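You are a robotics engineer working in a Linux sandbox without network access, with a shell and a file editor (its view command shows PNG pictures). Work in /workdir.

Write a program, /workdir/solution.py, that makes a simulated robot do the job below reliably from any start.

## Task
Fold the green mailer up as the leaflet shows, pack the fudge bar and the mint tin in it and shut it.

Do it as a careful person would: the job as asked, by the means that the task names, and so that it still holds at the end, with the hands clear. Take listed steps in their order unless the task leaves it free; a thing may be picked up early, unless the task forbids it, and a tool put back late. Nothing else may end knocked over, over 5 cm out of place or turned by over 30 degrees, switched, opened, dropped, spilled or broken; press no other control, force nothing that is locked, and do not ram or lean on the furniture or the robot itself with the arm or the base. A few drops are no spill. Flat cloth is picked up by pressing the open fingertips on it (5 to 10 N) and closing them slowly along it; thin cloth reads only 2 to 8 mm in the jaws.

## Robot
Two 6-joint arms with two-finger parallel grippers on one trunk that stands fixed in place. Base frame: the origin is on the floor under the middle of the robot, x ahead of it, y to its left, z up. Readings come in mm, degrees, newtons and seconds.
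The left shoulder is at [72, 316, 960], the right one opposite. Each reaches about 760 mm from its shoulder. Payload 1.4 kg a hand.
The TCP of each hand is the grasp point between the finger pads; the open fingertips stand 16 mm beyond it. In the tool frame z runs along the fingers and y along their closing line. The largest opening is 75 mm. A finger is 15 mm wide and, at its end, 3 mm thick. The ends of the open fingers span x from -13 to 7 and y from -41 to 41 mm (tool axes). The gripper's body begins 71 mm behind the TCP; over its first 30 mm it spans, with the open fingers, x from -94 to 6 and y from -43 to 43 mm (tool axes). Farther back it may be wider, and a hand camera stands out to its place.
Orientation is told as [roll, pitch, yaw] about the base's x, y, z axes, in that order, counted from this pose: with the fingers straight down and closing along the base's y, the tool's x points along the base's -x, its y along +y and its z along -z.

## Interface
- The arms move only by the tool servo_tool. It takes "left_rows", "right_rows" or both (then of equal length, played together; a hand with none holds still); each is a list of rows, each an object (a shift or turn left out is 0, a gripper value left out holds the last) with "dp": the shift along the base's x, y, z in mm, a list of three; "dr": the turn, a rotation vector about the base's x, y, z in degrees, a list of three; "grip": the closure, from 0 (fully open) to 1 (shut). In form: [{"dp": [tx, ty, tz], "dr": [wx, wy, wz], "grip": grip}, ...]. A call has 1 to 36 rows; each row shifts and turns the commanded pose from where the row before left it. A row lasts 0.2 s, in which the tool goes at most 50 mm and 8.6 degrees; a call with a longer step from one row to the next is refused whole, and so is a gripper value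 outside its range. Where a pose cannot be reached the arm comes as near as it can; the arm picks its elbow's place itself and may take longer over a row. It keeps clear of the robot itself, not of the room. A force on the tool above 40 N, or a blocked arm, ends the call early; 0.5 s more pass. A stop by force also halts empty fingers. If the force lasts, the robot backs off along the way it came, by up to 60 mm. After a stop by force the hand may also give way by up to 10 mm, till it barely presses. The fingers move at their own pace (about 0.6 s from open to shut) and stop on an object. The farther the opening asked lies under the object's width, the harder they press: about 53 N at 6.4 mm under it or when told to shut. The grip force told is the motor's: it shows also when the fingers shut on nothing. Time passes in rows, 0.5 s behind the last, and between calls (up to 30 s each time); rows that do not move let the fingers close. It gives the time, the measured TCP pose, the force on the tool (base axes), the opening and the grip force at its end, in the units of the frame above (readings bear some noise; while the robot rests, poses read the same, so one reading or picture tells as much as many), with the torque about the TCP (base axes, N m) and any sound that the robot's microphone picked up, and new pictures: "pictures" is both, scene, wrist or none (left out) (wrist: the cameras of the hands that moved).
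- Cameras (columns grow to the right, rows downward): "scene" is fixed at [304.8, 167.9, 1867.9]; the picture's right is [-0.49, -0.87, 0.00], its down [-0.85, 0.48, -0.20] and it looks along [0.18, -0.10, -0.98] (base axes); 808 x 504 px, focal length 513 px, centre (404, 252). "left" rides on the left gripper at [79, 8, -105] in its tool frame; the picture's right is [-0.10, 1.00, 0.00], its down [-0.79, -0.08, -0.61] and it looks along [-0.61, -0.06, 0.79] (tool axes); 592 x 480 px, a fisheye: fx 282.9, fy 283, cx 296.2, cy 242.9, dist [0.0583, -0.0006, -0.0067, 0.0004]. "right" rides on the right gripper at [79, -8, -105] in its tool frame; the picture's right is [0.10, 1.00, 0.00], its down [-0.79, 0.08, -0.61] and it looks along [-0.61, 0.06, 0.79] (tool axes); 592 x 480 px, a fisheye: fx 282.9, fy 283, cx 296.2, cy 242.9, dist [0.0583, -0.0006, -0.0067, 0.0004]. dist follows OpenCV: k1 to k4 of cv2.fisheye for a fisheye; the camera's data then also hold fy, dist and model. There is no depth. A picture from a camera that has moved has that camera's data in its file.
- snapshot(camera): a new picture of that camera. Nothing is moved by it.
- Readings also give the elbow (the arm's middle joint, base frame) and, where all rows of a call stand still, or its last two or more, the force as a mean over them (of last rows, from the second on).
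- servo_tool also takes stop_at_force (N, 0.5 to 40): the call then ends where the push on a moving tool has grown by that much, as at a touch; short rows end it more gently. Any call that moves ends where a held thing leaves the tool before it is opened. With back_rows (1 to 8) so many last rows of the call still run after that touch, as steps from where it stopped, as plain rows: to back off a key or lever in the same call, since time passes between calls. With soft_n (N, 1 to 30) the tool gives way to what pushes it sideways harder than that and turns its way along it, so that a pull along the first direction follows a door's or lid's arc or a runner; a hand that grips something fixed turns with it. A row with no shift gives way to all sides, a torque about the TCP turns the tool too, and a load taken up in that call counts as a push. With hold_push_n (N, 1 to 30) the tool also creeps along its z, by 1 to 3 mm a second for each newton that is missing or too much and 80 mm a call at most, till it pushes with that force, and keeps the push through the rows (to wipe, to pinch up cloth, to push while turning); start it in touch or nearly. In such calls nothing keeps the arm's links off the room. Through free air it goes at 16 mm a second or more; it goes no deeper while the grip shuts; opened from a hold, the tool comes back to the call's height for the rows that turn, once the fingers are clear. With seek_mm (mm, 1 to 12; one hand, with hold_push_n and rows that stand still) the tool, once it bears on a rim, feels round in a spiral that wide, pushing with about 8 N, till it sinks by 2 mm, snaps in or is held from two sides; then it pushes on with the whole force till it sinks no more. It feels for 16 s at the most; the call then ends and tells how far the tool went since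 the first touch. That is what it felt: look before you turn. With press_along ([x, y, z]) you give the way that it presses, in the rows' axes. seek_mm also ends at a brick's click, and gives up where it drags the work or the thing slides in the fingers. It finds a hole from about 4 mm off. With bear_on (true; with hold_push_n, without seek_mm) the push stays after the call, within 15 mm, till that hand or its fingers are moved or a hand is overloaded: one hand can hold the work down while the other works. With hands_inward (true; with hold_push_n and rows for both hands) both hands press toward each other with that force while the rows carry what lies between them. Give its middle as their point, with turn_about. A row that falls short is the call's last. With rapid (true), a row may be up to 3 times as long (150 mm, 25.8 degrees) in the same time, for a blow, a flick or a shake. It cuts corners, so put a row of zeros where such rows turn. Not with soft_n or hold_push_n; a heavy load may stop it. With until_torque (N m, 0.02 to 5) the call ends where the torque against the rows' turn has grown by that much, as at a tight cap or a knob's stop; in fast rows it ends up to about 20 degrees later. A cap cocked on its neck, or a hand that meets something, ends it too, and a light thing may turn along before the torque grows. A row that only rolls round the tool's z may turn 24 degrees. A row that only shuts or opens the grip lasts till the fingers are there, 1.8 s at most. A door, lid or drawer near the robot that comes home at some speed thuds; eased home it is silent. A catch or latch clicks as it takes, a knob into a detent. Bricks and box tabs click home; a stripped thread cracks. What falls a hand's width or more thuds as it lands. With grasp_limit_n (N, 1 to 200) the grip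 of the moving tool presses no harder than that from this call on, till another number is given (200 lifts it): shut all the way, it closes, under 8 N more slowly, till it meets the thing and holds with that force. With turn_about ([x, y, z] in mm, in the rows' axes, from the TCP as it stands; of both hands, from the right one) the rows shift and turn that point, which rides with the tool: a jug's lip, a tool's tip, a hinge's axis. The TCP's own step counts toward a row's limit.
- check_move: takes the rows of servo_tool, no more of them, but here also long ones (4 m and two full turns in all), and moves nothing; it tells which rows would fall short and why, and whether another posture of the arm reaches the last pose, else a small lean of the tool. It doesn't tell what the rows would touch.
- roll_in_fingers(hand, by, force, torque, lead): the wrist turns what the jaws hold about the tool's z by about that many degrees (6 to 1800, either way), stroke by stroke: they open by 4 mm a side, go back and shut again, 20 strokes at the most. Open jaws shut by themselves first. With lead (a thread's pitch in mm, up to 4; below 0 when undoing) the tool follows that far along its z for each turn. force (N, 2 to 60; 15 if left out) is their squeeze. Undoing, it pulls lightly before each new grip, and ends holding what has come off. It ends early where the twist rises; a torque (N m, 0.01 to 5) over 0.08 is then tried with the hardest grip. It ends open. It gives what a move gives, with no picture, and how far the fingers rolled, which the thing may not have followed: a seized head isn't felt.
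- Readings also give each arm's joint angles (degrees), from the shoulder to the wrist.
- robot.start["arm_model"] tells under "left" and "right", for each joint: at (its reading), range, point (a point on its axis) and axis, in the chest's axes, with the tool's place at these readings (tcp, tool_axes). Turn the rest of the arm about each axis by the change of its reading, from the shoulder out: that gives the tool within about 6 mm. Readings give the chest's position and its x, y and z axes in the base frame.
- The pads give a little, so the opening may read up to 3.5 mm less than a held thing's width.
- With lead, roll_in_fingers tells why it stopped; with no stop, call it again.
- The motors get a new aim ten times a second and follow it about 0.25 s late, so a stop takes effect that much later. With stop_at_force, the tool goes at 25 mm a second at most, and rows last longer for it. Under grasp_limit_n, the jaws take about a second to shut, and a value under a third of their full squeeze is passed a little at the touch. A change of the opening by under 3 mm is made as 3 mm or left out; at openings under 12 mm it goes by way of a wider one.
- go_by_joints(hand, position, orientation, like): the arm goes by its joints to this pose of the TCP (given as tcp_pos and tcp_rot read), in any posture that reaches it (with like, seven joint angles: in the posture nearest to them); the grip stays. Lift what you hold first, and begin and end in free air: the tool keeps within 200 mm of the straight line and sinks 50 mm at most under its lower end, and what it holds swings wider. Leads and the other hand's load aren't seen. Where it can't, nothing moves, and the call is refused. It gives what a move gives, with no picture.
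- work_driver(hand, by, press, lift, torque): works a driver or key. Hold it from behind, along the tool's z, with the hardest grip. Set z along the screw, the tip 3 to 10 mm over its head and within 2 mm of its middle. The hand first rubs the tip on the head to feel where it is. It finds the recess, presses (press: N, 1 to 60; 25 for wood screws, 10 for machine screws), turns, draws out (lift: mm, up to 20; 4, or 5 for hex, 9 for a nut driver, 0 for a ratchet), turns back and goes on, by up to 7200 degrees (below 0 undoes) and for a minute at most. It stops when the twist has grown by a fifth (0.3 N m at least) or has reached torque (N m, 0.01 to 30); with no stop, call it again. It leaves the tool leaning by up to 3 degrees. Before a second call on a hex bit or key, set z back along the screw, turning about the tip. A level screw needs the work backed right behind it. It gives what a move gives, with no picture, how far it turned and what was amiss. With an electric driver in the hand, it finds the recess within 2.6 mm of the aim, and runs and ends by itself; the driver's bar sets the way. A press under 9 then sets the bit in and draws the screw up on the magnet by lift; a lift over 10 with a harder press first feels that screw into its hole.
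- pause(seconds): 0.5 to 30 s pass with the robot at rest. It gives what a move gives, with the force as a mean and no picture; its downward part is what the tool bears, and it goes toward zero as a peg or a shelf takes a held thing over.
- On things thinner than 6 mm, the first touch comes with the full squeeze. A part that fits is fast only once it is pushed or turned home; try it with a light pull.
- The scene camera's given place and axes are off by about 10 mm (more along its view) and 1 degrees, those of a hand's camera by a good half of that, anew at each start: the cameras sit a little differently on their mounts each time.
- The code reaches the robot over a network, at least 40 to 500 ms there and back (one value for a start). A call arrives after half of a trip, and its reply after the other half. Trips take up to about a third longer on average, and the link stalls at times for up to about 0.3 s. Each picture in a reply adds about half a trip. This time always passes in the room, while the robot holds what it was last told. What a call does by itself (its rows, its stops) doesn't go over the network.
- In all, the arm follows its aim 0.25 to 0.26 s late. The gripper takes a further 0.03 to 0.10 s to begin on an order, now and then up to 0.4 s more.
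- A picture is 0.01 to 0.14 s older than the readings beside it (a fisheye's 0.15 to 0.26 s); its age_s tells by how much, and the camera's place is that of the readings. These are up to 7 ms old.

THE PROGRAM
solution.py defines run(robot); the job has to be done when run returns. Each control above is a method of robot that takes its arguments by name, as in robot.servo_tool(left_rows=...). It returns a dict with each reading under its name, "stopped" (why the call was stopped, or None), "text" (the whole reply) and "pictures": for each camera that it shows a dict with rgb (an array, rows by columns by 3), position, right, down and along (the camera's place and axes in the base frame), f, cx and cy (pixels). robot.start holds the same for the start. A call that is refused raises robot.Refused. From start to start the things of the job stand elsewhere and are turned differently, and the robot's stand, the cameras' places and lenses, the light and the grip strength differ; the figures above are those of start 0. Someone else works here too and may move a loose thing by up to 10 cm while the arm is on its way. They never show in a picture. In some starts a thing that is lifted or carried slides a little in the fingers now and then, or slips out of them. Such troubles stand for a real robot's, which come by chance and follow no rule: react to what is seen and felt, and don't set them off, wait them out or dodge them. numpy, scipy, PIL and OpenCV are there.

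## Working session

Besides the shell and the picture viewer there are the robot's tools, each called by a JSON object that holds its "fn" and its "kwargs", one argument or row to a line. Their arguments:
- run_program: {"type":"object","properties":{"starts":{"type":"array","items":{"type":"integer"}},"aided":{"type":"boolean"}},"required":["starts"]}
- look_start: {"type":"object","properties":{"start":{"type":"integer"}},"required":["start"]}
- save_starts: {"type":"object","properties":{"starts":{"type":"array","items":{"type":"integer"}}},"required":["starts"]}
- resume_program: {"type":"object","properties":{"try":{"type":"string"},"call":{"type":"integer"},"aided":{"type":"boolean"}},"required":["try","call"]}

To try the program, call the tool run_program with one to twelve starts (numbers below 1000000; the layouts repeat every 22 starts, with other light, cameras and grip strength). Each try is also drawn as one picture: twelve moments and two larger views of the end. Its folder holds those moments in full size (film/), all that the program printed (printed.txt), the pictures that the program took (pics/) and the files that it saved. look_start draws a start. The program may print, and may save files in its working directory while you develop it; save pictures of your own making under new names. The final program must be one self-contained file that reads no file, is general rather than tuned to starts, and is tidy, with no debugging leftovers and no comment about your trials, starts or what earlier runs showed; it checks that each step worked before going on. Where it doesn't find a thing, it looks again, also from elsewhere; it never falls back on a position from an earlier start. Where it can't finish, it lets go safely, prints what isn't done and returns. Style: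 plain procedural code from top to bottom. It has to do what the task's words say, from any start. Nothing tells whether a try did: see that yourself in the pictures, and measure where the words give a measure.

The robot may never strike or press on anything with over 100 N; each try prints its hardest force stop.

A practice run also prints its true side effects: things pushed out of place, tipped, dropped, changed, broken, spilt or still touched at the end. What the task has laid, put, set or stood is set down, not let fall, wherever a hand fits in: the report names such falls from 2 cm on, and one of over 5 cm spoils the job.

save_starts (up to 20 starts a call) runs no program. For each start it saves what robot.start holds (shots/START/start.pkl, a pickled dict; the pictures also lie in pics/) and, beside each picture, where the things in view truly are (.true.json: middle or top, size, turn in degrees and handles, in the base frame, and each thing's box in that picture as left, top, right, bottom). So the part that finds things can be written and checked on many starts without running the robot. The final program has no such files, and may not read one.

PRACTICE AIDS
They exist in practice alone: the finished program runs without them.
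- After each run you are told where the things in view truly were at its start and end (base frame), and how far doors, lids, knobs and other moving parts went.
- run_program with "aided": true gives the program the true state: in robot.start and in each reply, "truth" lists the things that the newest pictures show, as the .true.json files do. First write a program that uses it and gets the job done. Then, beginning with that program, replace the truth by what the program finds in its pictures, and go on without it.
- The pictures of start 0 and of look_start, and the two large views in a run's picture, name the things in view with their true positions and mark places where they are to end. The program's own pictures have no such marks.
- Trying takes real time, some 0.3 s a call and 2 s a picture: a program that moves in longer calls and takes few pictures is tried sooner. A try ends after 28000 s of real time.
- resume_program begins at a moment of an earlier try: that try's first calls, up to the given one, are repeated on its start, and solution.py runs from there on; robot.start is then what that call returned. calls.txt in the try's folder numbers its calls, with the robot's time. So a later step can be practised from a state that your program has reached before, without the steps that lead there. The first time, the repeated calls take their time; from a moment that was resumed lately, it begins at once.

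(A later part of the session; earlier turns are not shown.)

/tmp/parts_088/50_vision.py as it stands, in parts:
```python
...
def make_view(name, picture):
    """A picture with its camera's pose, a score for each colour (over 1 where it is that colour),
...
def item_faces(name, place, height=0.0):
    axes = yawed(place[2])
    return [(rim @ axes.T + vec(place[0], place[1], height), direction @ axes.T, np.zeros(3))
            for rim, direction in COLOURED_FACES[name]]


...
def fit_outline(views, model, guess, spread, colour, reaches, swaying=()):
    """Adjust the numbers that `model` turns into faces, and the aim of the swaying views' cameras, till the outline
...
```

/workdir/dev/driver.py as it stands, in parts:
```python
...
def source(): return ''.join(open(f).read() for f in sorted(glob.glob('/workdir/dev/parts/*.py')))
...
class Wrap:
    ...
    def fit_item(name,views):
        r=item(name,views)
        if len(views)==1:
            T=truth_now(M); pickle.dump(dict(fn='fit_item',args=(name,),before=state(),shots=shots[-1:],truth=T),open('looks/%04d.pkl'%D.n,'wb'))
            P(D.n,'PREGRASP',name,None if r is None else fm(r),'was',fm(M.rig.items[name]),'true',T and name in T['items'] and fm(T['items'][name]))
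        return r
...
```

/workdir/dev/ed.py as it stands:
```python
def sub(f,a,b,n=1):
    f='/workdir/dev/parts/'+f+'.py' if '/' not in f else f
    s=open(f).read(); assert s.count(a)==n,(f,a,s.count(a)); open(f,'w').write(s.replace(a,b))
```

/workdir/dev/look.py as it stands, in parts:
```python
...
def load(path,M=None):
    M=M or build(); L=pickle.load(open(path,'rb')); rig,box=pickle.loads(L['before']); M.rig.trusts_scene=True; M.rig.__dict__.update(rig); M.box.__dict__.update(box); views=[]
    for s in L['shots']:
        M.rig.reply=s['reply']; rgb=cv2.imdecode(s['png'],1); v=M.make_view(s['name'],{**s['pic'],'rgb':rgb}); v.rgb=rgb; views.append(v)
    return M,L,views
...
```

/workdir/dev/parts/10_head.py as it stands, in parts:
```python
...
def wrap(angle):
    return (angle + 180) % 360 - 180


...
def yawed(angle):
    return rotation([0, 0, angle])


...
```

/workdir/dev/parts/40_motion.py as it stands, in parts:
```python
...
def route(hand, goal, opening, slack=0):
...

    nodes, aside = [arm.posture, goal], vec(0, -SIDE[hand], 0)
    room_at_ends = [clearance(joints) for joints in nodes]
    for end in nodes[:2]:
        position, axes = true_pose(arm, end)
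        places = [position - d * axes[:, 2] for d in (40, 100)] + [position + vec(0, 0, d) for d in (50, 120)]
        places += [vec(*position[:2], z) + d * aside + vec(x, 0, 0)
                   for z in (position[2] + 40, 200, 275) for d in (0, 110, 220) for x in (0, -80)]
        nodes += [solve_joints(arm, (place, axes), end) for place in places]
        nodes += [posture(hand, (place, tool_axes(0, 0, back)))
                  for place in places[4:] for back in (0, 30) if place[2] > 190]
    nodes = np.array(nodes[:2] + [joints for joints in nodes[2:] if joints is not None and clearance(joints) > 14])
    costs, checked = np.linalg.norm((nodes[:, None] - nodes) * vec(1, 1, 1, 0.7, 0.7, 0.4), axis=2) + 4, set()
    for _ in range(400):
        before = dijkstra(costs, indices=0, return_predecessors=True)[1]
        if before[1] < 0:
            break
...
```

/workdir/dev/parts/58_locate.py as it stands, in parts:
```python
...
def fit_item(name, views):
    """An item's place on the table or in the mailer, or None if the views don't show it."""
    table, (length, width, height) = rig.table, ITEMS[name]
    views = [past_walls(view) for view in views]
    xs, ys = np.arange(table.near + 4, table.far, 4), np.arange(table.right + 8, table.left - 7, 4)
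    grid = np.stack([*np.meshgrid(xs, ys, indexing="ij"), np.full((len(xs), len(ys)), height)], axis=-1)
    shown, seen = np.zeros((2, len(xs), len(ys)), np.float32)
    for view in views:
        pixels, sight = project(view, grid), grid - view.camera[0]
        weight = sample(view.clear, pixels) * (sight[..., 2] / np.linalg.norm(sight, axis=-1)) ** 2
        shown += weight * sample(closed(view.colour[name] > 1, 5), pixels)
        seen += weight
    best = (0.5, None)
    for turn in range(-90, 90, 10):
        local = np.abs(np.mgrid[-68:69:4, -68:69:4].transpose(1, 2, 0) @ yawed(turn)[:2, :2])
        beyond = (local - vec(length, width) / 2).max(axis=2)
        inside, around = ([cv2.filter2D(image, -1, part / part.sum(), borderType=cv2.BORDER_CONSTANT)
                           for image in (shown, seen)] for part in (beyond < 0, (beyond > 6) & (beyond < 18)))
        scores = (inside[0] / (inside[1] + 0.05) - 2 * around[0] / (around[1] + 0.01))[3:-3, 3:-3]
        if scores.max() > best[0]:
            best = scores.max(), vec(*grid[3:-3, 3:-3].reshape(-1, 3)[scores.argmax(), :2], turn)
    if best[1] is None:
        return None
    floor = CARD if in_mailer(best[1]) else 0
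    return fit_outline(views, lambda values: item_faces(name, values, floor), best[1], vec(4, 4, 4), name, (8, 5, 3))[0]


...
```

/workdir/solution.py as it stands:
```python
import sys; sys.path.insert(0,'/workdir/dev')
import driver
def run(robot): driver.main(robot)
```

```bash
cd /workdir && cp /tmp/solution_089.py solution.py; grep -n -A48 "^-- 13" runs/091_start105/log.txt | cut -c1-190; grep -n "namespace" runs/091_start105/log.txt; cat dev/look.py; cat dev/relook.py; ls runs/091_start105/looks | tr '\n' ' '
```

```text
274:-- 13 packing the fudge bar
275-291 carry:1546 l @-487,-17,60 e1,2,3 F-0,1,-0 w69.9/0 
276-292 PREGRASP fudge bar 377,485,40 was 379,482,41 true 381,484,41
277-293 carry:1552 l @-490,-19,9 e0,2,3 F1,1,2 w69.9/0 
278-294 carry:1553 l @-491,-20,9 e0,1,2 F1,-1,1 w47.0/9 fudg381,482,41,0,0 
279-295 carry:1557 l @-32,5,104 e-0,-2,-1 F-5,-4,-0 w47.0/9 fudg398,28,0,94,2 
280-296 carry:1558 l @-31,6,25 e1,-1,1 F-0,1,-1 w47.0/9 fudg399,27,0,14,1 
281-297 carry:1562 l @-31,6,13 e0,-1,3 F-1,-1,4 w47.0/8 fudg399,27,-1,3,0 
282-298 carry:1563 l @-32,5,10 e-0,-2,-0 F-1,-1,2 w54.8/0 
283-299 carry:1564 l @-30,7,102 e2,-0,-3 F-0,-1,-1 w54.8/0 fudg399,29,-2,3,0 
284-300 looks:930 l @-332,-106,191 e0,2,1 F0,1,-2 w20.8/0 
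285-304 looks:937 l @-441,-72,216 e2,-2,1 F0,-2,-1 w0.0/0 
286-306 looks:939 l @-333,-107,190 e-0,2,-0 F-1,1,-1 w0.0/0 
287-307 looks:937 r @438,-61,217 e1,-0,2 F-1,-1,-1 w0.0/0 
288-309 looks:939 r @328,-101,190 e1,1,-0 F0,1,-1 w0.0/0 
289-310 looks:937 l @-171,-58,218 e2,-1,3 F1,2,0 w0.0/0 
290-312 looks:939 l @-332,-105,190 e-0,4,0 F0,2,0 w0.0/0 
291-313 looks:937 r @167,-54,215 e-0,-0,0 F-1,3,0 w0.0/0 
292-315 looks:939 r @328,-101,189 e1,1,-1 F-0,2,0 w0.0/0 
293-315 LOCATE n=7 cpu8 396,-4,-91 err 0.5,-4.7,0.8 L=0/0 fudg 397,28,-1 err 1.3,-1.8,1.2 mint 345,-332,-0 err -1.5,-8.3,0.2 share 0.90,0.89,0.87 
294-== s14 call 315 t=603
295--- 14 packing the mint tin
296-316 carry:1546 r @329,-43,58 e0,0,1 F-1,1,0 w69.9/0 
297-317 PREGRASP mint tin 352,-334,1 was 345,-332,-0 true 347,-324,-0
298-318 carry:1552 r @332,-34,8 e1,3,2 F-1,0,0 w69.9/0 
299-319 carry:1553 r @331,-36,7 e-0,0,-0 F0,0,-0 w47.8/13 mint353,-326,1,0,0 
300-320 carry:1557 r @35,6,105 e3,-1,-0 F-3,1,-1 w47.8/13 mint396,-37,-1,96,1 
301-321 carry:1558 r @32,6,25 e1,-1,1 F0,-1,0 w47.8/13 mint397,-35,-1,19,0 
302-322 carry:1562 r @33,5,10 e2,-2,-0 F-0,-0,3 w47.8/13 box399,0,-90 mint396,-36,-1,3,1 
303-323 carry:1563 r @32,5,9 e1,-2,-1 F1,-0,1 w54.8/0 box398,-2,-90 fudg398,27,-1,3,0 mint396,-38,0,3,0 
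304-324 carry:1564 r @33,6,101 e2,-1,-4 F0,1,-3 w54.8/0 box398,-3,-90 fudg398,26,-1,3,0 mint395,-39,0,3,0 
305-325 looks:930 r @328,-102,192 e0,-0,2 F0,2,0 w18.6/0 
306-329 looks:937 l @-443,-61,217 e3,0,2 F0,-2,-2 w0.0/0 
307-331 looks:939 l @-334,-99,191 e2,3,2 F1,1,-0 w0.0/0 
308-332 looks:937 r @434,-66,217 e1,-1,2 F-1,-1,-1 w0.0/38 
309-334 looks:939 r @324,-102,191 e1,3,1 F1,1,1 w0.0/38 
310-335 looks:937 l @-176,-54,216 e1,-1,1 F-0,-0,-1 w0.0/0 
311-337 looks:939 l @-338,-98,192 e-1,4,2 F-0,5,1 w0.0/0 
312-338 looks:937 r @164,-56,214 e1,-2,-1 F0,-1,-1 w0.0/38 
313-340 looks:939 r @324,-101,191 e1,4,1 F-0,2,2 w0.0/39 
314-340 LOCATE n=7 cpu8 394,-6,-90 err -0.5,-4.5,0.6 L=0/0 fudg 394,26,-1 err 0.1,-1.0,0.3 mint 390,-40,-1 err -0.4,-1.8,-0.9 share 0.84,0.84,0.86 
315-== s15 call 340 t=649
316--- 15 folding the right wing
317-341 grip_tuck:1651 l @-62,57,252 e-0,2,1 F-0,-0,0 w50.2/0 
318-342 grip_tuck:1652 l @-10,58,206 e0,2,4 F-0,1,0 w50.2/0 
319-343 grip_card:1037 l @-9,58,203 e1,2,2 F1,2,2 w2.4/26 T=-0 
320-344 fold_wing:1675 l @-9,58,201 e1,2,-0 F-0,1,8 w2.4/26 box398,-3,-90/z1,t0 fudg397,26,-1,3,0 
321-345 fold_wing:1676 r @169,113,131 e2,-1,1 F-3,-6,1 w61.6/0 box398,-3,-90 
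322-346 fold_wing:1677 r @125,111,128 e-0,1,-1 F1,-1,0 w61.6/0 
28:namespace(near=np.float64(285.0), far=np.int64(740), right=np.int64(-365), left=np.int64(640))
"""load a saved look (looks/NNNN.pkl) and redo / draw it offline"""
import sys; sys.path.insert(0,'/workdir/dev')
import pickle,numpy as np,cv2,glob,types
from driver import build,fm,short
def load(path,M=None):
    M=M or build(); L=pickle.load(open(path,'rb')); rig,box=pickle.loads(L['before']); M.rig.trusts_scene=True; M.rig.__dict__.update(rig); M.box.__dict__.update(box); views=[]
    for s in L['shots']:
        M.rig.reply=s['reply']; rgb=cv2.imdecode(s['png'],1); v=M.make_view(s['name'],{**s['pic'],'rgb':rgb}); v.rgb=rgb; views.append(v)
    return M,L,views
def draw(M,v,faces=(),colour=None,match=None,crop=None,scale=1.0,mask=False):
    im=v.rgb[...,::-1].copy()
    if mask: im=np.dstack([np.clip(v.colour[colour]*100,0,255).astype(np.uint8)]*3)
    im[v.clear==0]=im[v.clear==0]//2+np.array([60,0,60],np.uint8)
    if crop is None: crop=(0,0,im.shape[1],im.shape[0])
    x0,y0,x1,y1=crop; im=cv2.resize(im[y0:y1,x0:x1],None,fx=scale,fy=scale,interpolation=cv2.INTER_CUBIC)
    f=lambda p:tuple((((p-(x0,y0))+0.5)*scale).round().astype(int).tolist())
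    for fs,c in faces:
        for p in M.project(v,M.near_rims(v,fs)): cv2.circle(im,f(p),0 if scale<2 else 1,c,-1)
    if match is not None:
        for p in match[1]: cv2.circle(im,f(p),1,(255,255,0),-1)
    return im
def around(M,v,pts,pad=20):
    p=M.project(v,pts); h,w=v.clear.shape
    return int(np.clip(p[:,0].min()-pad,0,w-40)),int(np.clip(p[:,1].min()-pad,0,h-40)),int(np.clip(p[:,0].max()+pad,40,w)),int(np.clip(p[:,1].max()+pad,40,h))
def tile(ims,path,cols=3):
    h=max(i.shape[0] for i in ims); w=max(i.shape[1] for i in ims); ims=[cv2.copyMakeBorder(i,0,h-i.shape[0],0,w-i.shape[1]+2,0) for i in ims]
    while len(ims)%cols: ims.append(np.zeros_like(ims[0]))
    cv2.imwrite(path,np.vstack([np.hstack(ims[i:i+cols]) for i in range(0,len(ims),cols)]))
if __name__=='__main__':
    M,L,views=load(sys.argv[1]); T=L['truth']; what=sys.argv[2] if len(sys.argv)>2 else 'mailer'; ims=[]; views=views[:3]
    for mask in (False,True)[:1+('m' in sys.argv[3:])]:
      for v in views:
        if what=='mailer':
            folds={**M.box.folds,**{k:a for k,a in T['folds'].items() if k in M.PANELS}}; faces=M.mailer_faces(T['place'],folds); col='mailer'
        else:
            col=[n for n in M.ITEMS if n.startswith(what)][0]; faces=M.item_faces(col,T['items'][col])
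        c=around(M,v,M.near_rims(v,faces),25); sc=min(440/(c[2]-c[0]),360/(c[3]-c[1]))
        ims.append(draw(M,v,[(faces,(0,0,255))],col,M.find_edges(v,faces,col,4),c,sc,mask))
    tile(ims,'/tmp/look.png')
"""redo saved looks with the current code"""
import sys; sys.path.insert(0,'/workdir/dev')
from look import *
import time
def redo(f):
    M,L,views=load(f); T=L['truth']
    if L['fn']!='locate': return None
    a,k=L['args'],L.get('kw')
    if k is None: a,k=(a,),{'items':list(M.ITEMS)}
    names=a[0] if a else k.get('names',()); items=a[1] if len(a)>1 else k.get('items',())
    M.looks=lambda:(views[:n] for n in range(3,len(views)+1,2)); sh=[]; fit=M.fit_mailer; t=time.time()
    def fm_(*x): r=fit(*x); sh.append(r[2]); return r
    M.fit_mailer=fm_; err=''
    try: M.locate(*a,**k)
    except M.Failed as e: err=str(e)
    s=f.replace('runs/','').replace('/looks','')[:-4]+' %.0fs '%(time.time()-t)+fm(sh,'%.2f')
    if T: s+=' err '+fm(np.r_[(M.box.place-T['place'])[:2],M.wrap(M.box.place[2]-T['place'][2])],'%.0f')
    s+=' '+' '.join('%s=%.0f'%(short(n),M.box.folds[n])+('/%.0f'%T['folds'].get(n,-99) if T else '') for n in names)
    for n in items:
        if T and n in M.rig.items and n in T['items']: p=M.rig.items[n]; s+=' '+n[0]+':'+fm(np.r_[(p-T['items'][n])[:2],M.wrap(2*(p[2]-T['items'][n][2]))/2])
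    return s+' '+err
if __name__=='__main__':
    from multiprocessing import Pool
    with Pool(2) as p:
        for r in p.map(redo,sys.argv[1:]):
            if r: print(r)
0040.pkl 0045.pkl 0047.pkl 0058.pkl 0068.pkl 0078.pkl 0088.pkl 0107.pkl 0137.pkl 0156.pkl 0166.pkl 0190.pkl 0212.pkl 0254.pkl 0290.pkl 0292.pkl 0315.pkl 0317.pkl 0340.pkl 0365.pkl 0390.pkl 0407.pkl 0430.pkl 0441.pkl 0457.pkl 0480.pkl 
```

```bash
cd /workdir/runs/090_start105/pics && python3 - <<'E'
import cv2,numpy as np,json
np.set_printoptions(precision=1,suppress=True)
for n in['342_left','345_left','352_left','355_left']:
    c=json.load(open(n+'.json')); im=cv2.imread(n+'.png').astype(float); b,g,r=cv2.split(im)
    m=((r+b-2*g)/(r+g+b+25)>0.1).astype(np.uint8); m=cv2.morphologyEx(m,cv2.MORPH_CLOSE,np.ones((9,9)))
    k,l,s,cen=cv2.connectedComponentsWithStats(m); p=cen[1+s[1:,4].argmax()]
    q=(p-[c['cx'],c['cy']])/c['f']; t=np.linalg.norm(q); a=t
    for _ in range(9): a=t/(1+.058*a*a)
    d=np.sin(a)*(q[0]*np.array(c['right'])+q[1]*np.array(c['down']))/t+np.cos(a)*np.array(c['along']); P=np.array(c['position'])
    print(n,P,np.array(c['along'])*10,P+d*(752-P[2])/d[2],c.get('age_s'))
E
```

```text
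342_left [ 215.4  341.3 1048.2] [ 6.  -0.7 -8. ] [380.2 477.4 752. ] 0.201
345_left [281.6 405.8 849.8] [ 7.7  5.7 -3. ] [411.6 520.4 752. ] 0.213
352_left [ 212.3  339.5 1048.7] [ 6.  -0.6 -8. ] [427.9 522.3 752. ] 0.22
355_left [327.  451.9 850.7] [ 7.7  5.6 -3. ] [419.4 528.2 752. ] 0.206
```

```bash
cd /workdir && cat > /tmp/t1.py <<'E'
import sys; sys.path.insert(0,'/workdir/dev')
from look import *
import driver
def variant(*pairs):
    s=driver.source().replace("    if best[1] is None:\n        return None\n    floor","    rig.dbg=best\n    if best[1] is None:\n        return None\n    floor").replace("best = (0.5, None)","best = (0.2, None)")
    for a,b in pairs: assert a in s; s=s.replace(a,b)
    M=types.ModuleType('m'); exec(s,M.__dict__); return M
if __name__=='__main__':
  for re in('(8, 5, 3)','(32, 16, 8, 5, 3)'):
    M,L,V=load('runs/091_start105/looks/0292.pkl',variant(('(8, 5, 3)',re)))
    print(re,'in place',M.fit_item('fudge bar',V),M.rig.dbg)
    v=M.make_view('left',{**L['shots'][0]['pic'],'rgb':cv2.imread('runs/090_start105/pics/345_left.png')[...,::-1].copy()})
    print(re,'moved',M.fit_item('fudge bar',[v]),M.rig.dbg)
  for f in('0315','0340'):
    M,L,V=load(f'runs/091_start105/looks/{f}.pkl',variant())
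    for n in M.ITEMS:
        for vs,t in((V[:3],'3'),(V[:5],'5'),(V,'7'),(V[1:],'hands')):
            M.fit_item(n,vs); print(f,n,t,'%.2f'%M.rig.dbg[0],M.rig.dbg[1],'true',L['truth']['items'][n])
E
python3 /tmp/t1.py
```

```text
(8, 5, 3) in place [376.8 485.1  40.2] (np.float32(0.7834596), array([369., 479.,  40.]))
(8, 5, 3) moved [376.9 492.9  39.5] (np.float32(0.6139711), array([401., 511.,  40.]))
(32, 16, 8, 5, 3) in place [376.8 485.1  40.2] (np.float32(0.7834596), array([369., 479.,  40.]))
(32, 16, 8, 5, 3) moved [417.4 526.1  39.3] (np.float32(0.6139711), array([401., 511.,  40.]))
0315 fudge bar 3 0.26 [393.  19.   0.] true [395.2  30.1  -2.4]
0315 fudge bar 5 0.26 [393.  19.   0.] true [395.2  30.1  -2.4]
0315 fudge bar 7 0.49 [393.  27.   0.] true [395.2  30.1  -2.4]
0315 fudge bar hands 0.81 [393.  27.   0.] true [395.2  30.1  -2.4]
0315 mint tin 3 0.96 [ 345. -333.    0.] true [ 346.6 -323.5   -0.4]
0315 mint tin 5 0.95 [ 345. -333.    0.] true [ 346.6 -323.5   -0.4]
0315 mint tin 7 0.92 [ 345. -333.    0.] true [ 346.6 -323.5   -0.4]
0315 mint tin hands 0.90 [ 345. -333.    0.] true [ 346.6 -323.5   -0.4]
0340 fudge bar 3 0.28 [393.  15.   0.] true [394.2  27.1  -1.4]
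0340 fudge bar 5 0.28 [393.  15.   0.] true [394.2  27.1  -1.4]
0340 fudge bar 7 0.51 [393.  23.   0.] true [394.2  27.1  -1.4]
0340 fudge bar hands 0.85 [389.  23.   0.] true [394.2  27.1  -1.4]
0340 mint tin 3 0.66 [385. -41.   0.] true [390.7 -37.9  -0.4]
0340 mint tin 5 0.66 [385. -41.   0.] true [390.7 -37.9  -0.4]
0340 mint tin 7 0.77 [385. -41.   0.] true [390.7 -37.9  -0.4]
0340 mint tin hands 0.92 [385. -41.   0.] true [390.7 -37.9  -0.4]
```

```bash
cd /workdir && cat > /tmp/t2.py <<'E'
import sys; sys.path.insert(0,'/workdir/dev'); sys.path.insert(0,'/tmp')
from t1 import *
import re
A=variant(); B=variant(('(8, 5, 3)','(32, 16, 8, 5, 3)'))
def one(f):
    out=[]
    for M in(A,B):
        try: M,L,V=load(f,M)
        except Exception as e: return None
        n=L['args'][0]; T=L['truth']
        if L['fn']!='fit_item' or not T or n not in T['items']: return None
        p=M.fit_item(n,V); t=T['items'][n]
        out.append((M.rig.dbg[0],None if p is None else np.r_[((p-t)@M.yawed(t[2]))[:2],M.wrap(2*(p[2]-t[2]))/2]))
    return f,n,np.linalg.norm((t-M.rig.items[n])[:2]),out
if __name__=='__main__':
    from multiprocessing import Pool
    F=[]
    for d in sorted(glob.glob('runs/0[6-9]*/log.txt')):
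        if d<'runs/066': continue
        F+=[d[:-7]+'looks/%04d.pkl'%int(l.split()[0]) for l in open(d) if 'PREGRASP' in l]
    R=[r for r in Pool(2).map(one,F) if r]; print(len(R))
    for n in('fudge bar','mint tin'):
        S=[r for r in R if r[1]==n and r[2]<20 and r[3][0][1] is not None]
        print(n,len(S),'scores',np.sort([r[3][0][0]*100 for r in S])[:10])
        for k in(0,1): E=np.array([r[3][k][1] for r in S]); print('  rms',np.sqrt((E**2).mean(0)),'max',np.abs(E).max(0))
    for f,n,moved,o in R:
        if moved>=20 or o[0][1] is None or np.abs(o[0][1]-o[1][1]).max()>1.5: print(f[5:],n,'moved %.0f score %.2f'%(moved,o[0][0]),o[0][1],o[1][1])
E
OMP_NUM_THREADS=1 python3 /tmp/t2.py
```

```text
153
fudge bar 69 scores [69.6 75.  75.6 77.4 77.8 77.9 78.3 78.6 79.1 79.2]
  rms [5.2 3.8 0.6] max [14.6 10.4  1.7]
  rms [5.  3.8 0.6] max [11.1 10.4  1.7]
mint tin 77 scores [75.4 80.3 80.8 81.2 81.4 82.4 82.5 82.5 82.7 83.1]
  rms [6.2 3.8 0.6] max [19.  14.1  2.4]
  rms [6.2 3.8 0.6] max [19.  14.1  1.6]
068_start22/looks/0284.pkl fudge bar moved 99 score 0.81 [-0.1  1.4  0.8] [-0.1  1.4  0.8]
068_start22/looks/0317.pkl mint tin moved 7 score 0.84 [-4.8 -3.   0.3] [-4.7 -3.9 -1.6]
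068_start23/looks/0060.pkl mint tin moved 82 score 0.82 [15.2 15.4  0.5] [15.2 15.4  0.5]
080_start30/looks/0060.pkl mint tin moved 65 score 0.91 [-0.6 -5.7  0.6] [-0.6 -5.7  0.6]
083_start77/looks/0315.pkl fudge bar moved 4 score 0.87 [12.6 -3.2  0.2] [10.1 -3.3  0.3]
086_start36/looks/0343.pkl fudge bar moved 5 score 0.85 [-14.6   3.7   0.6] [-11.1   3.7   0.6]
086_start47/looks/0047.pkl fudge bar moved 99 score 0.75 [34.4 16.1  0.9] [34.4 16.2  0.9]
086_start48/looks/0344.pkl mint tin moved 7 score 0.82 [-19.   -3.1  -2.4] [-19.   -2.2  -0.5]
088_start49/looks/0047.pkl fudge bar moved 50 score 0.86 [ 9.9 -3.   0.2] [10.  -3.   0.3]
088_start50/looks/0047.pkl fudge bar moved 74 score 0.87 [-0.7 -2.  -1.3] [-0.7 -2.  -1.3]
088_start52/looks/0295.pkl mint tin moved 69 score 0.91 [-5.2 -1.7 -0.5] [-5.2 -1.7 -0.5]
```

```bash
cd /workdir && python3 - <<'E'
import sys; sys.path.insert(0,'dev')
from ed import sub
sub('58_locate','''    return fit_outline(views, lambda values: item_faces(name, values, floor), best[1], vec(4, 4, 4), name, (8, 5, 3))[0]
''','''    reaches = (8, 5, 3) if len(views) > 1 else (32, 16, 8, 5, 3)
    return fit_outline(views, lambda values: item_faces(name, values, floor), best[1], vec(4, 4, 4), name, reaches)[0]


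def find_item(name, views):
    """An item's place or None.  As glare can bleach it in the scene view, the hands' views are also tried alone
    once they have looked round."""
    place = fit_item(name, views)
    return fit_item(name, views[1:]) if place is None and len(views) > 3 else place
''')
sub('58_locate','places = {name: fit_item(name, lined_up) for name in items}','places = {name: find_item(name, lined_up) for name in items}')
E
python3 dev/lint.py; OMP_NUM_THREADS=1 python3 dev/relook.py runs/091_start105/looks/0315.pkl runs/091_start105/looks/0340.pkl
grep -H "LOCATE n=[57]" runs/0[6-9]*/log.txt | awk -F/ '$2>="066"' | cut -c6-200
```

```text
unused top ['run']
attrs never read set()
1866 lines; >120: 0 max 120 triple blanks 0
091_start105/0315 3s 0.85,0.84 err 0,-5,1 L=1/0 f:-2,-7,0 m:-2,-10,0 
091_start105/0340 3s 0.71,0.72 err -0,-5,1 L=1/0 f:-4,-7,1 m:-2,2,1 
066_start22/log.txt:248 LOCATE n=7 cpu13 395,-2,-90 err 122.5,234.0,0.8 F=90/87 B=91/82 L=2/1 ro=90/90 ri=90/109  share 0.16,0.06,0.14,0.00,0.11,0.06 the mailer doesn't show as it should
068_start22/log.txt:315 LOCATE n=7 cpu7 401,3,-91 err 5.7,-0.3,0.6 L=2/1 fudg 406,37,-1 err 7.1,0.5,1.5 mint 394,-359,-0 err 5.8,-3.5,-0.1 share 0.95,0.95,0.95 
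068_start22/log.txt:340 LOCATE n=7 cpu8 401,3,-91 err 5.7,0.3,0.6 L=2/1 fudg 406,36,0 err 7.1,-0.0,2.3 mint 411,-30,0 err 4.0,0.6,0.5 share 0.95,0.95,0.94 
080_start25/log.txt:182 LOCATE n=7 cpu14 344,-38,-7 err 6.3,1.1,0.1 F=20/20 B=80/80 L=-2/-0 lbe=-23/-21 lfe=0/0 rbe=-21/-21 rfe=-0/0  share 0.55,0.55,0.58,0.58,0.73 
080_start25/log.txt:207 LOCATE n=5 cpu6 338,-36,-7 err 0.5,3.4,0.7 F=78/81 B=79/80 L=-0/-0 lbe=-24/-21 lfe=-2/-1 rbe=-22/-21 rfe=-2/-1  share 0.56,0.58,0.61 
080_start25/log.txt:394 LOCATE n=5 cpu5 397,4,-90 err -1.2,3.8,1.3 L=0/0 T=4/1 rw=105/100  share 0.59,0.59,0.63 
080_start25/log.txt:459 LOCATE n=5 cpu6 340,20,-88 err -30.0,14.9,4.5 L=3/2 T=73/49 lw=98/97 rw=116/100  share 0.59,0.59,0.60 
080_start25/log.txt:488 LOCATE n=7 cpu13 350,19,-94 err 3.7,1.5,1.0 L=6/2 T=47/49 lw=91/97 rw=105/99  share 0.59,0.59,0.60,0.58,0.68 
080_start25/log.txt:541 LOCATE n=7 cpu9 354,15,-94 err 7.0,1.1,0.7 L=-6/-10 T=62/62 lw=101/102 rw=104/99  share 0.59,0.60,0.60,0.60,0.71 
091_start105/log.txt:315 LOCATE n=7 cpu8 396,-4,-91 err 0.5,-4.7,0.8 L=0/0 fudg 397,28,-1 err 1.3,-1.8,1.2 mint 345,-332,-0 err -1.5,-8.3,0.2 share 0.90,0.89,0.87 
091_start105/log.txt:340 LOCATE n=7 cpu8 394,-6,-90 err -0.5,-4.5,0.6 L=0/0 fudg 394,26,-1 err 0.1,-1.0,0.3 mint 390,-40,-1 err -0.4,-1.8,-0.9 share 0.84,0.84,0.86 
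```

```bash
cd /workdir && for d in runs/089_* runs/090_*; do echo -n "$d: "; ls $d/pics | grep png | sed 's/.*_//; s/.png//' | cut -c1 | tr -d '\n' | sed 's/slr/./g'; echo; done
```

```text
runs/089_start100: lrs.llllllllrrrrrrrrs.r............l.r.....
runs/089_start102: lrs.llllllllrrrrrrrrs.l.r............l.r.....
runs/089_start104: lrs.llllllllrrrrrrrrs.l..........l.r.....
runs/089_start106: lrs.llllllllrrrrrrrrs.r..........l.r.....
runs/089_start88: lrs.llllllllrrrrrrrrs.r...........l.r.....
runs/089_start97: lrs.llllllllrrrrrrrrs.r...............l.r.....
runs/090_start101: lrs.llllllllrrrrrrrrs.l.r............l.r.....
runs/090_start105: lrs.llllllllrrrrrrrrs.r.............l.l.lrlrr.lrlr....
runs/090_start107: lrs.llllllllrrrrrrrrs.l.r...............l.r.....
runs/090_start20: lrs.llllllllrrrrrrrrs.r...........l.lrlrr.lrlr....
runs/090_start21: lrs.llllllllrrrrrrrrs.l.r..........l.r.....
runs/090_start89: lrs.llllllllrrrrrrrrs.l.r..........l.r.....
```

```bash
cd /workdir && python3 - <<'E'
import sys,glob,re; sys.path.insert(0,'dev')
from ed import sub
sub('58_locate','place is None and len(views) > 3 else','place is None and len(views) > 5 else')
sub('58_locate','once they have looked round."""','once they have looked from every place."""')
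for f in sorted(glob.glob('runs/08[3-8]*/log.txt')):
    t=open(f).read(); S=[(float(m[2].split(',')[-1]),m[1]) for m in re.finditer(r'^(\d+) LOCATE.*share ([\d.,]+)',t,re.M)]
    if len(S)>10: print(f[5:-8],sorted(S)[:3],'regrips',len(re.findall(r'slide_down_wall.*w[0-9]\.\d/',t)))
E
python3 dev/lint.py; OMP_NUM_THREADS=1 python3 dev/relook.py runs/091_start105/looks/0315.pkl runs/091_start105/looks/0340.pkl
```

```text
083_start25 [(0.93, '170'), (0.93, '343'), (0.94, '356')] regrips 9
083_start44 [(0.91, '395'), (0.92, '156'), (0.92, '97')] regrips 7
083_start54 [(0.83, '136'), (0.94, '166'), (0.95, '117')] regrips 5
083_start60 [(0.82, '400'), (0.86, '339'), (0.86, '364')] regrips 13
083_start77 [(0.93, '207'), (0.94, '156'), (0.95, '107')] regrips 8
086_start36 [(0.95, '71'), (0.96, '101'), (0.96, '111')] regrips 20
086_start37 [(0.95, '110'), (0.95, '140'), (0.96, '159')] regrips 11
086_start39 [(0.9, '137'), (0.9, '378'), (0.9, '395')] regrips 12
086_start41 [(0.87, '180'), (0.9, '199'), (0.92, '121')] regrips 22
086_start45 [(0.89, '253'), (0.89, '415'), (0.9, '130')] regrips 14
086_start46 [(0.89, '201'), (0.94, '169'), (0.94, '331')] regrips 14
086_start47 [(0.88, '432'), (0.9, '392'), (0.91, '155')] regrips 9
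086_start48 [(0.93, '329'), (0.94, '130'), (0.94, '160')] regrips 15
088_start49 [(0.95, '125'), (0.95, '155'), (0.96, '106')] regrips 8
088_start50 [(0.88, '278'), (0.89, '365'), (0.89, '390')] regrips 4
088_start51 [(0.79, '133'), (0.84, '182'), (0.86, '120')] regrips 14
088_start52 [(0.87, '301'), (0.92, '328'), (0.92, '366')] regrips 4
088_start53 [(0.95, '348'), (0.95, '464'), (0.95, '78')] regrips 30
088_start55 [(0.93, '137'), (0.94, '107'), (0.94, '156')] regrips 16
unused top ['run']
attrs never read set()
1866 lines; >120: 0 max 120 triple blanks 0
091_start105/0315 5s 0.85,0.84,0.82 err 0,-5,1 L=0/0 f:0,-3,0 m:-2,-9,0 
091_start105/0340 5s 0.71,0.72,0.78 err -0,-5,1 L=0/0 f:-1,-2,0 m:-0,-2,-0 
```

```bash
cd /workdir && python3 -c "
import sys; sys.path.insert(0,'dev'); import driver; open('solution.py','w').write(driver.source())" && cp solution.py /tmp/solution_092.py && diff /tmp/solution_089.py solution.py
```

```text
979c979,987
<     return fit_outline(views, lambda values: item_faces(name, values, floor), best[1], vec(4, 4, 4), name, (8, 5, 3))[0]
---
>     reaches = (8, 5, 3) if len(views) > 1 else (32, 16, 8, 5, 3)
>     return fit_outline(views, lambda values: item_faces(name, values, floor), best[1], vec(4, 4, 4), name, reaches)[0]
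> 
> 
> def find_item(name, views):
>     """An item's place or None.  As glare can bleach it in the scene view, the hands' views are also tried alone
>     once they have looked from every place."""
>     place = fit_item(name, views)
>     return fit_item(name, views[1:]) if place is None and len(views) > 5 else place
994c1002
<                 places = {name: fit_item(name, lined_up) for name in items}
---
>                 places = {name: find_item(name, lined_up) for name in items}
```

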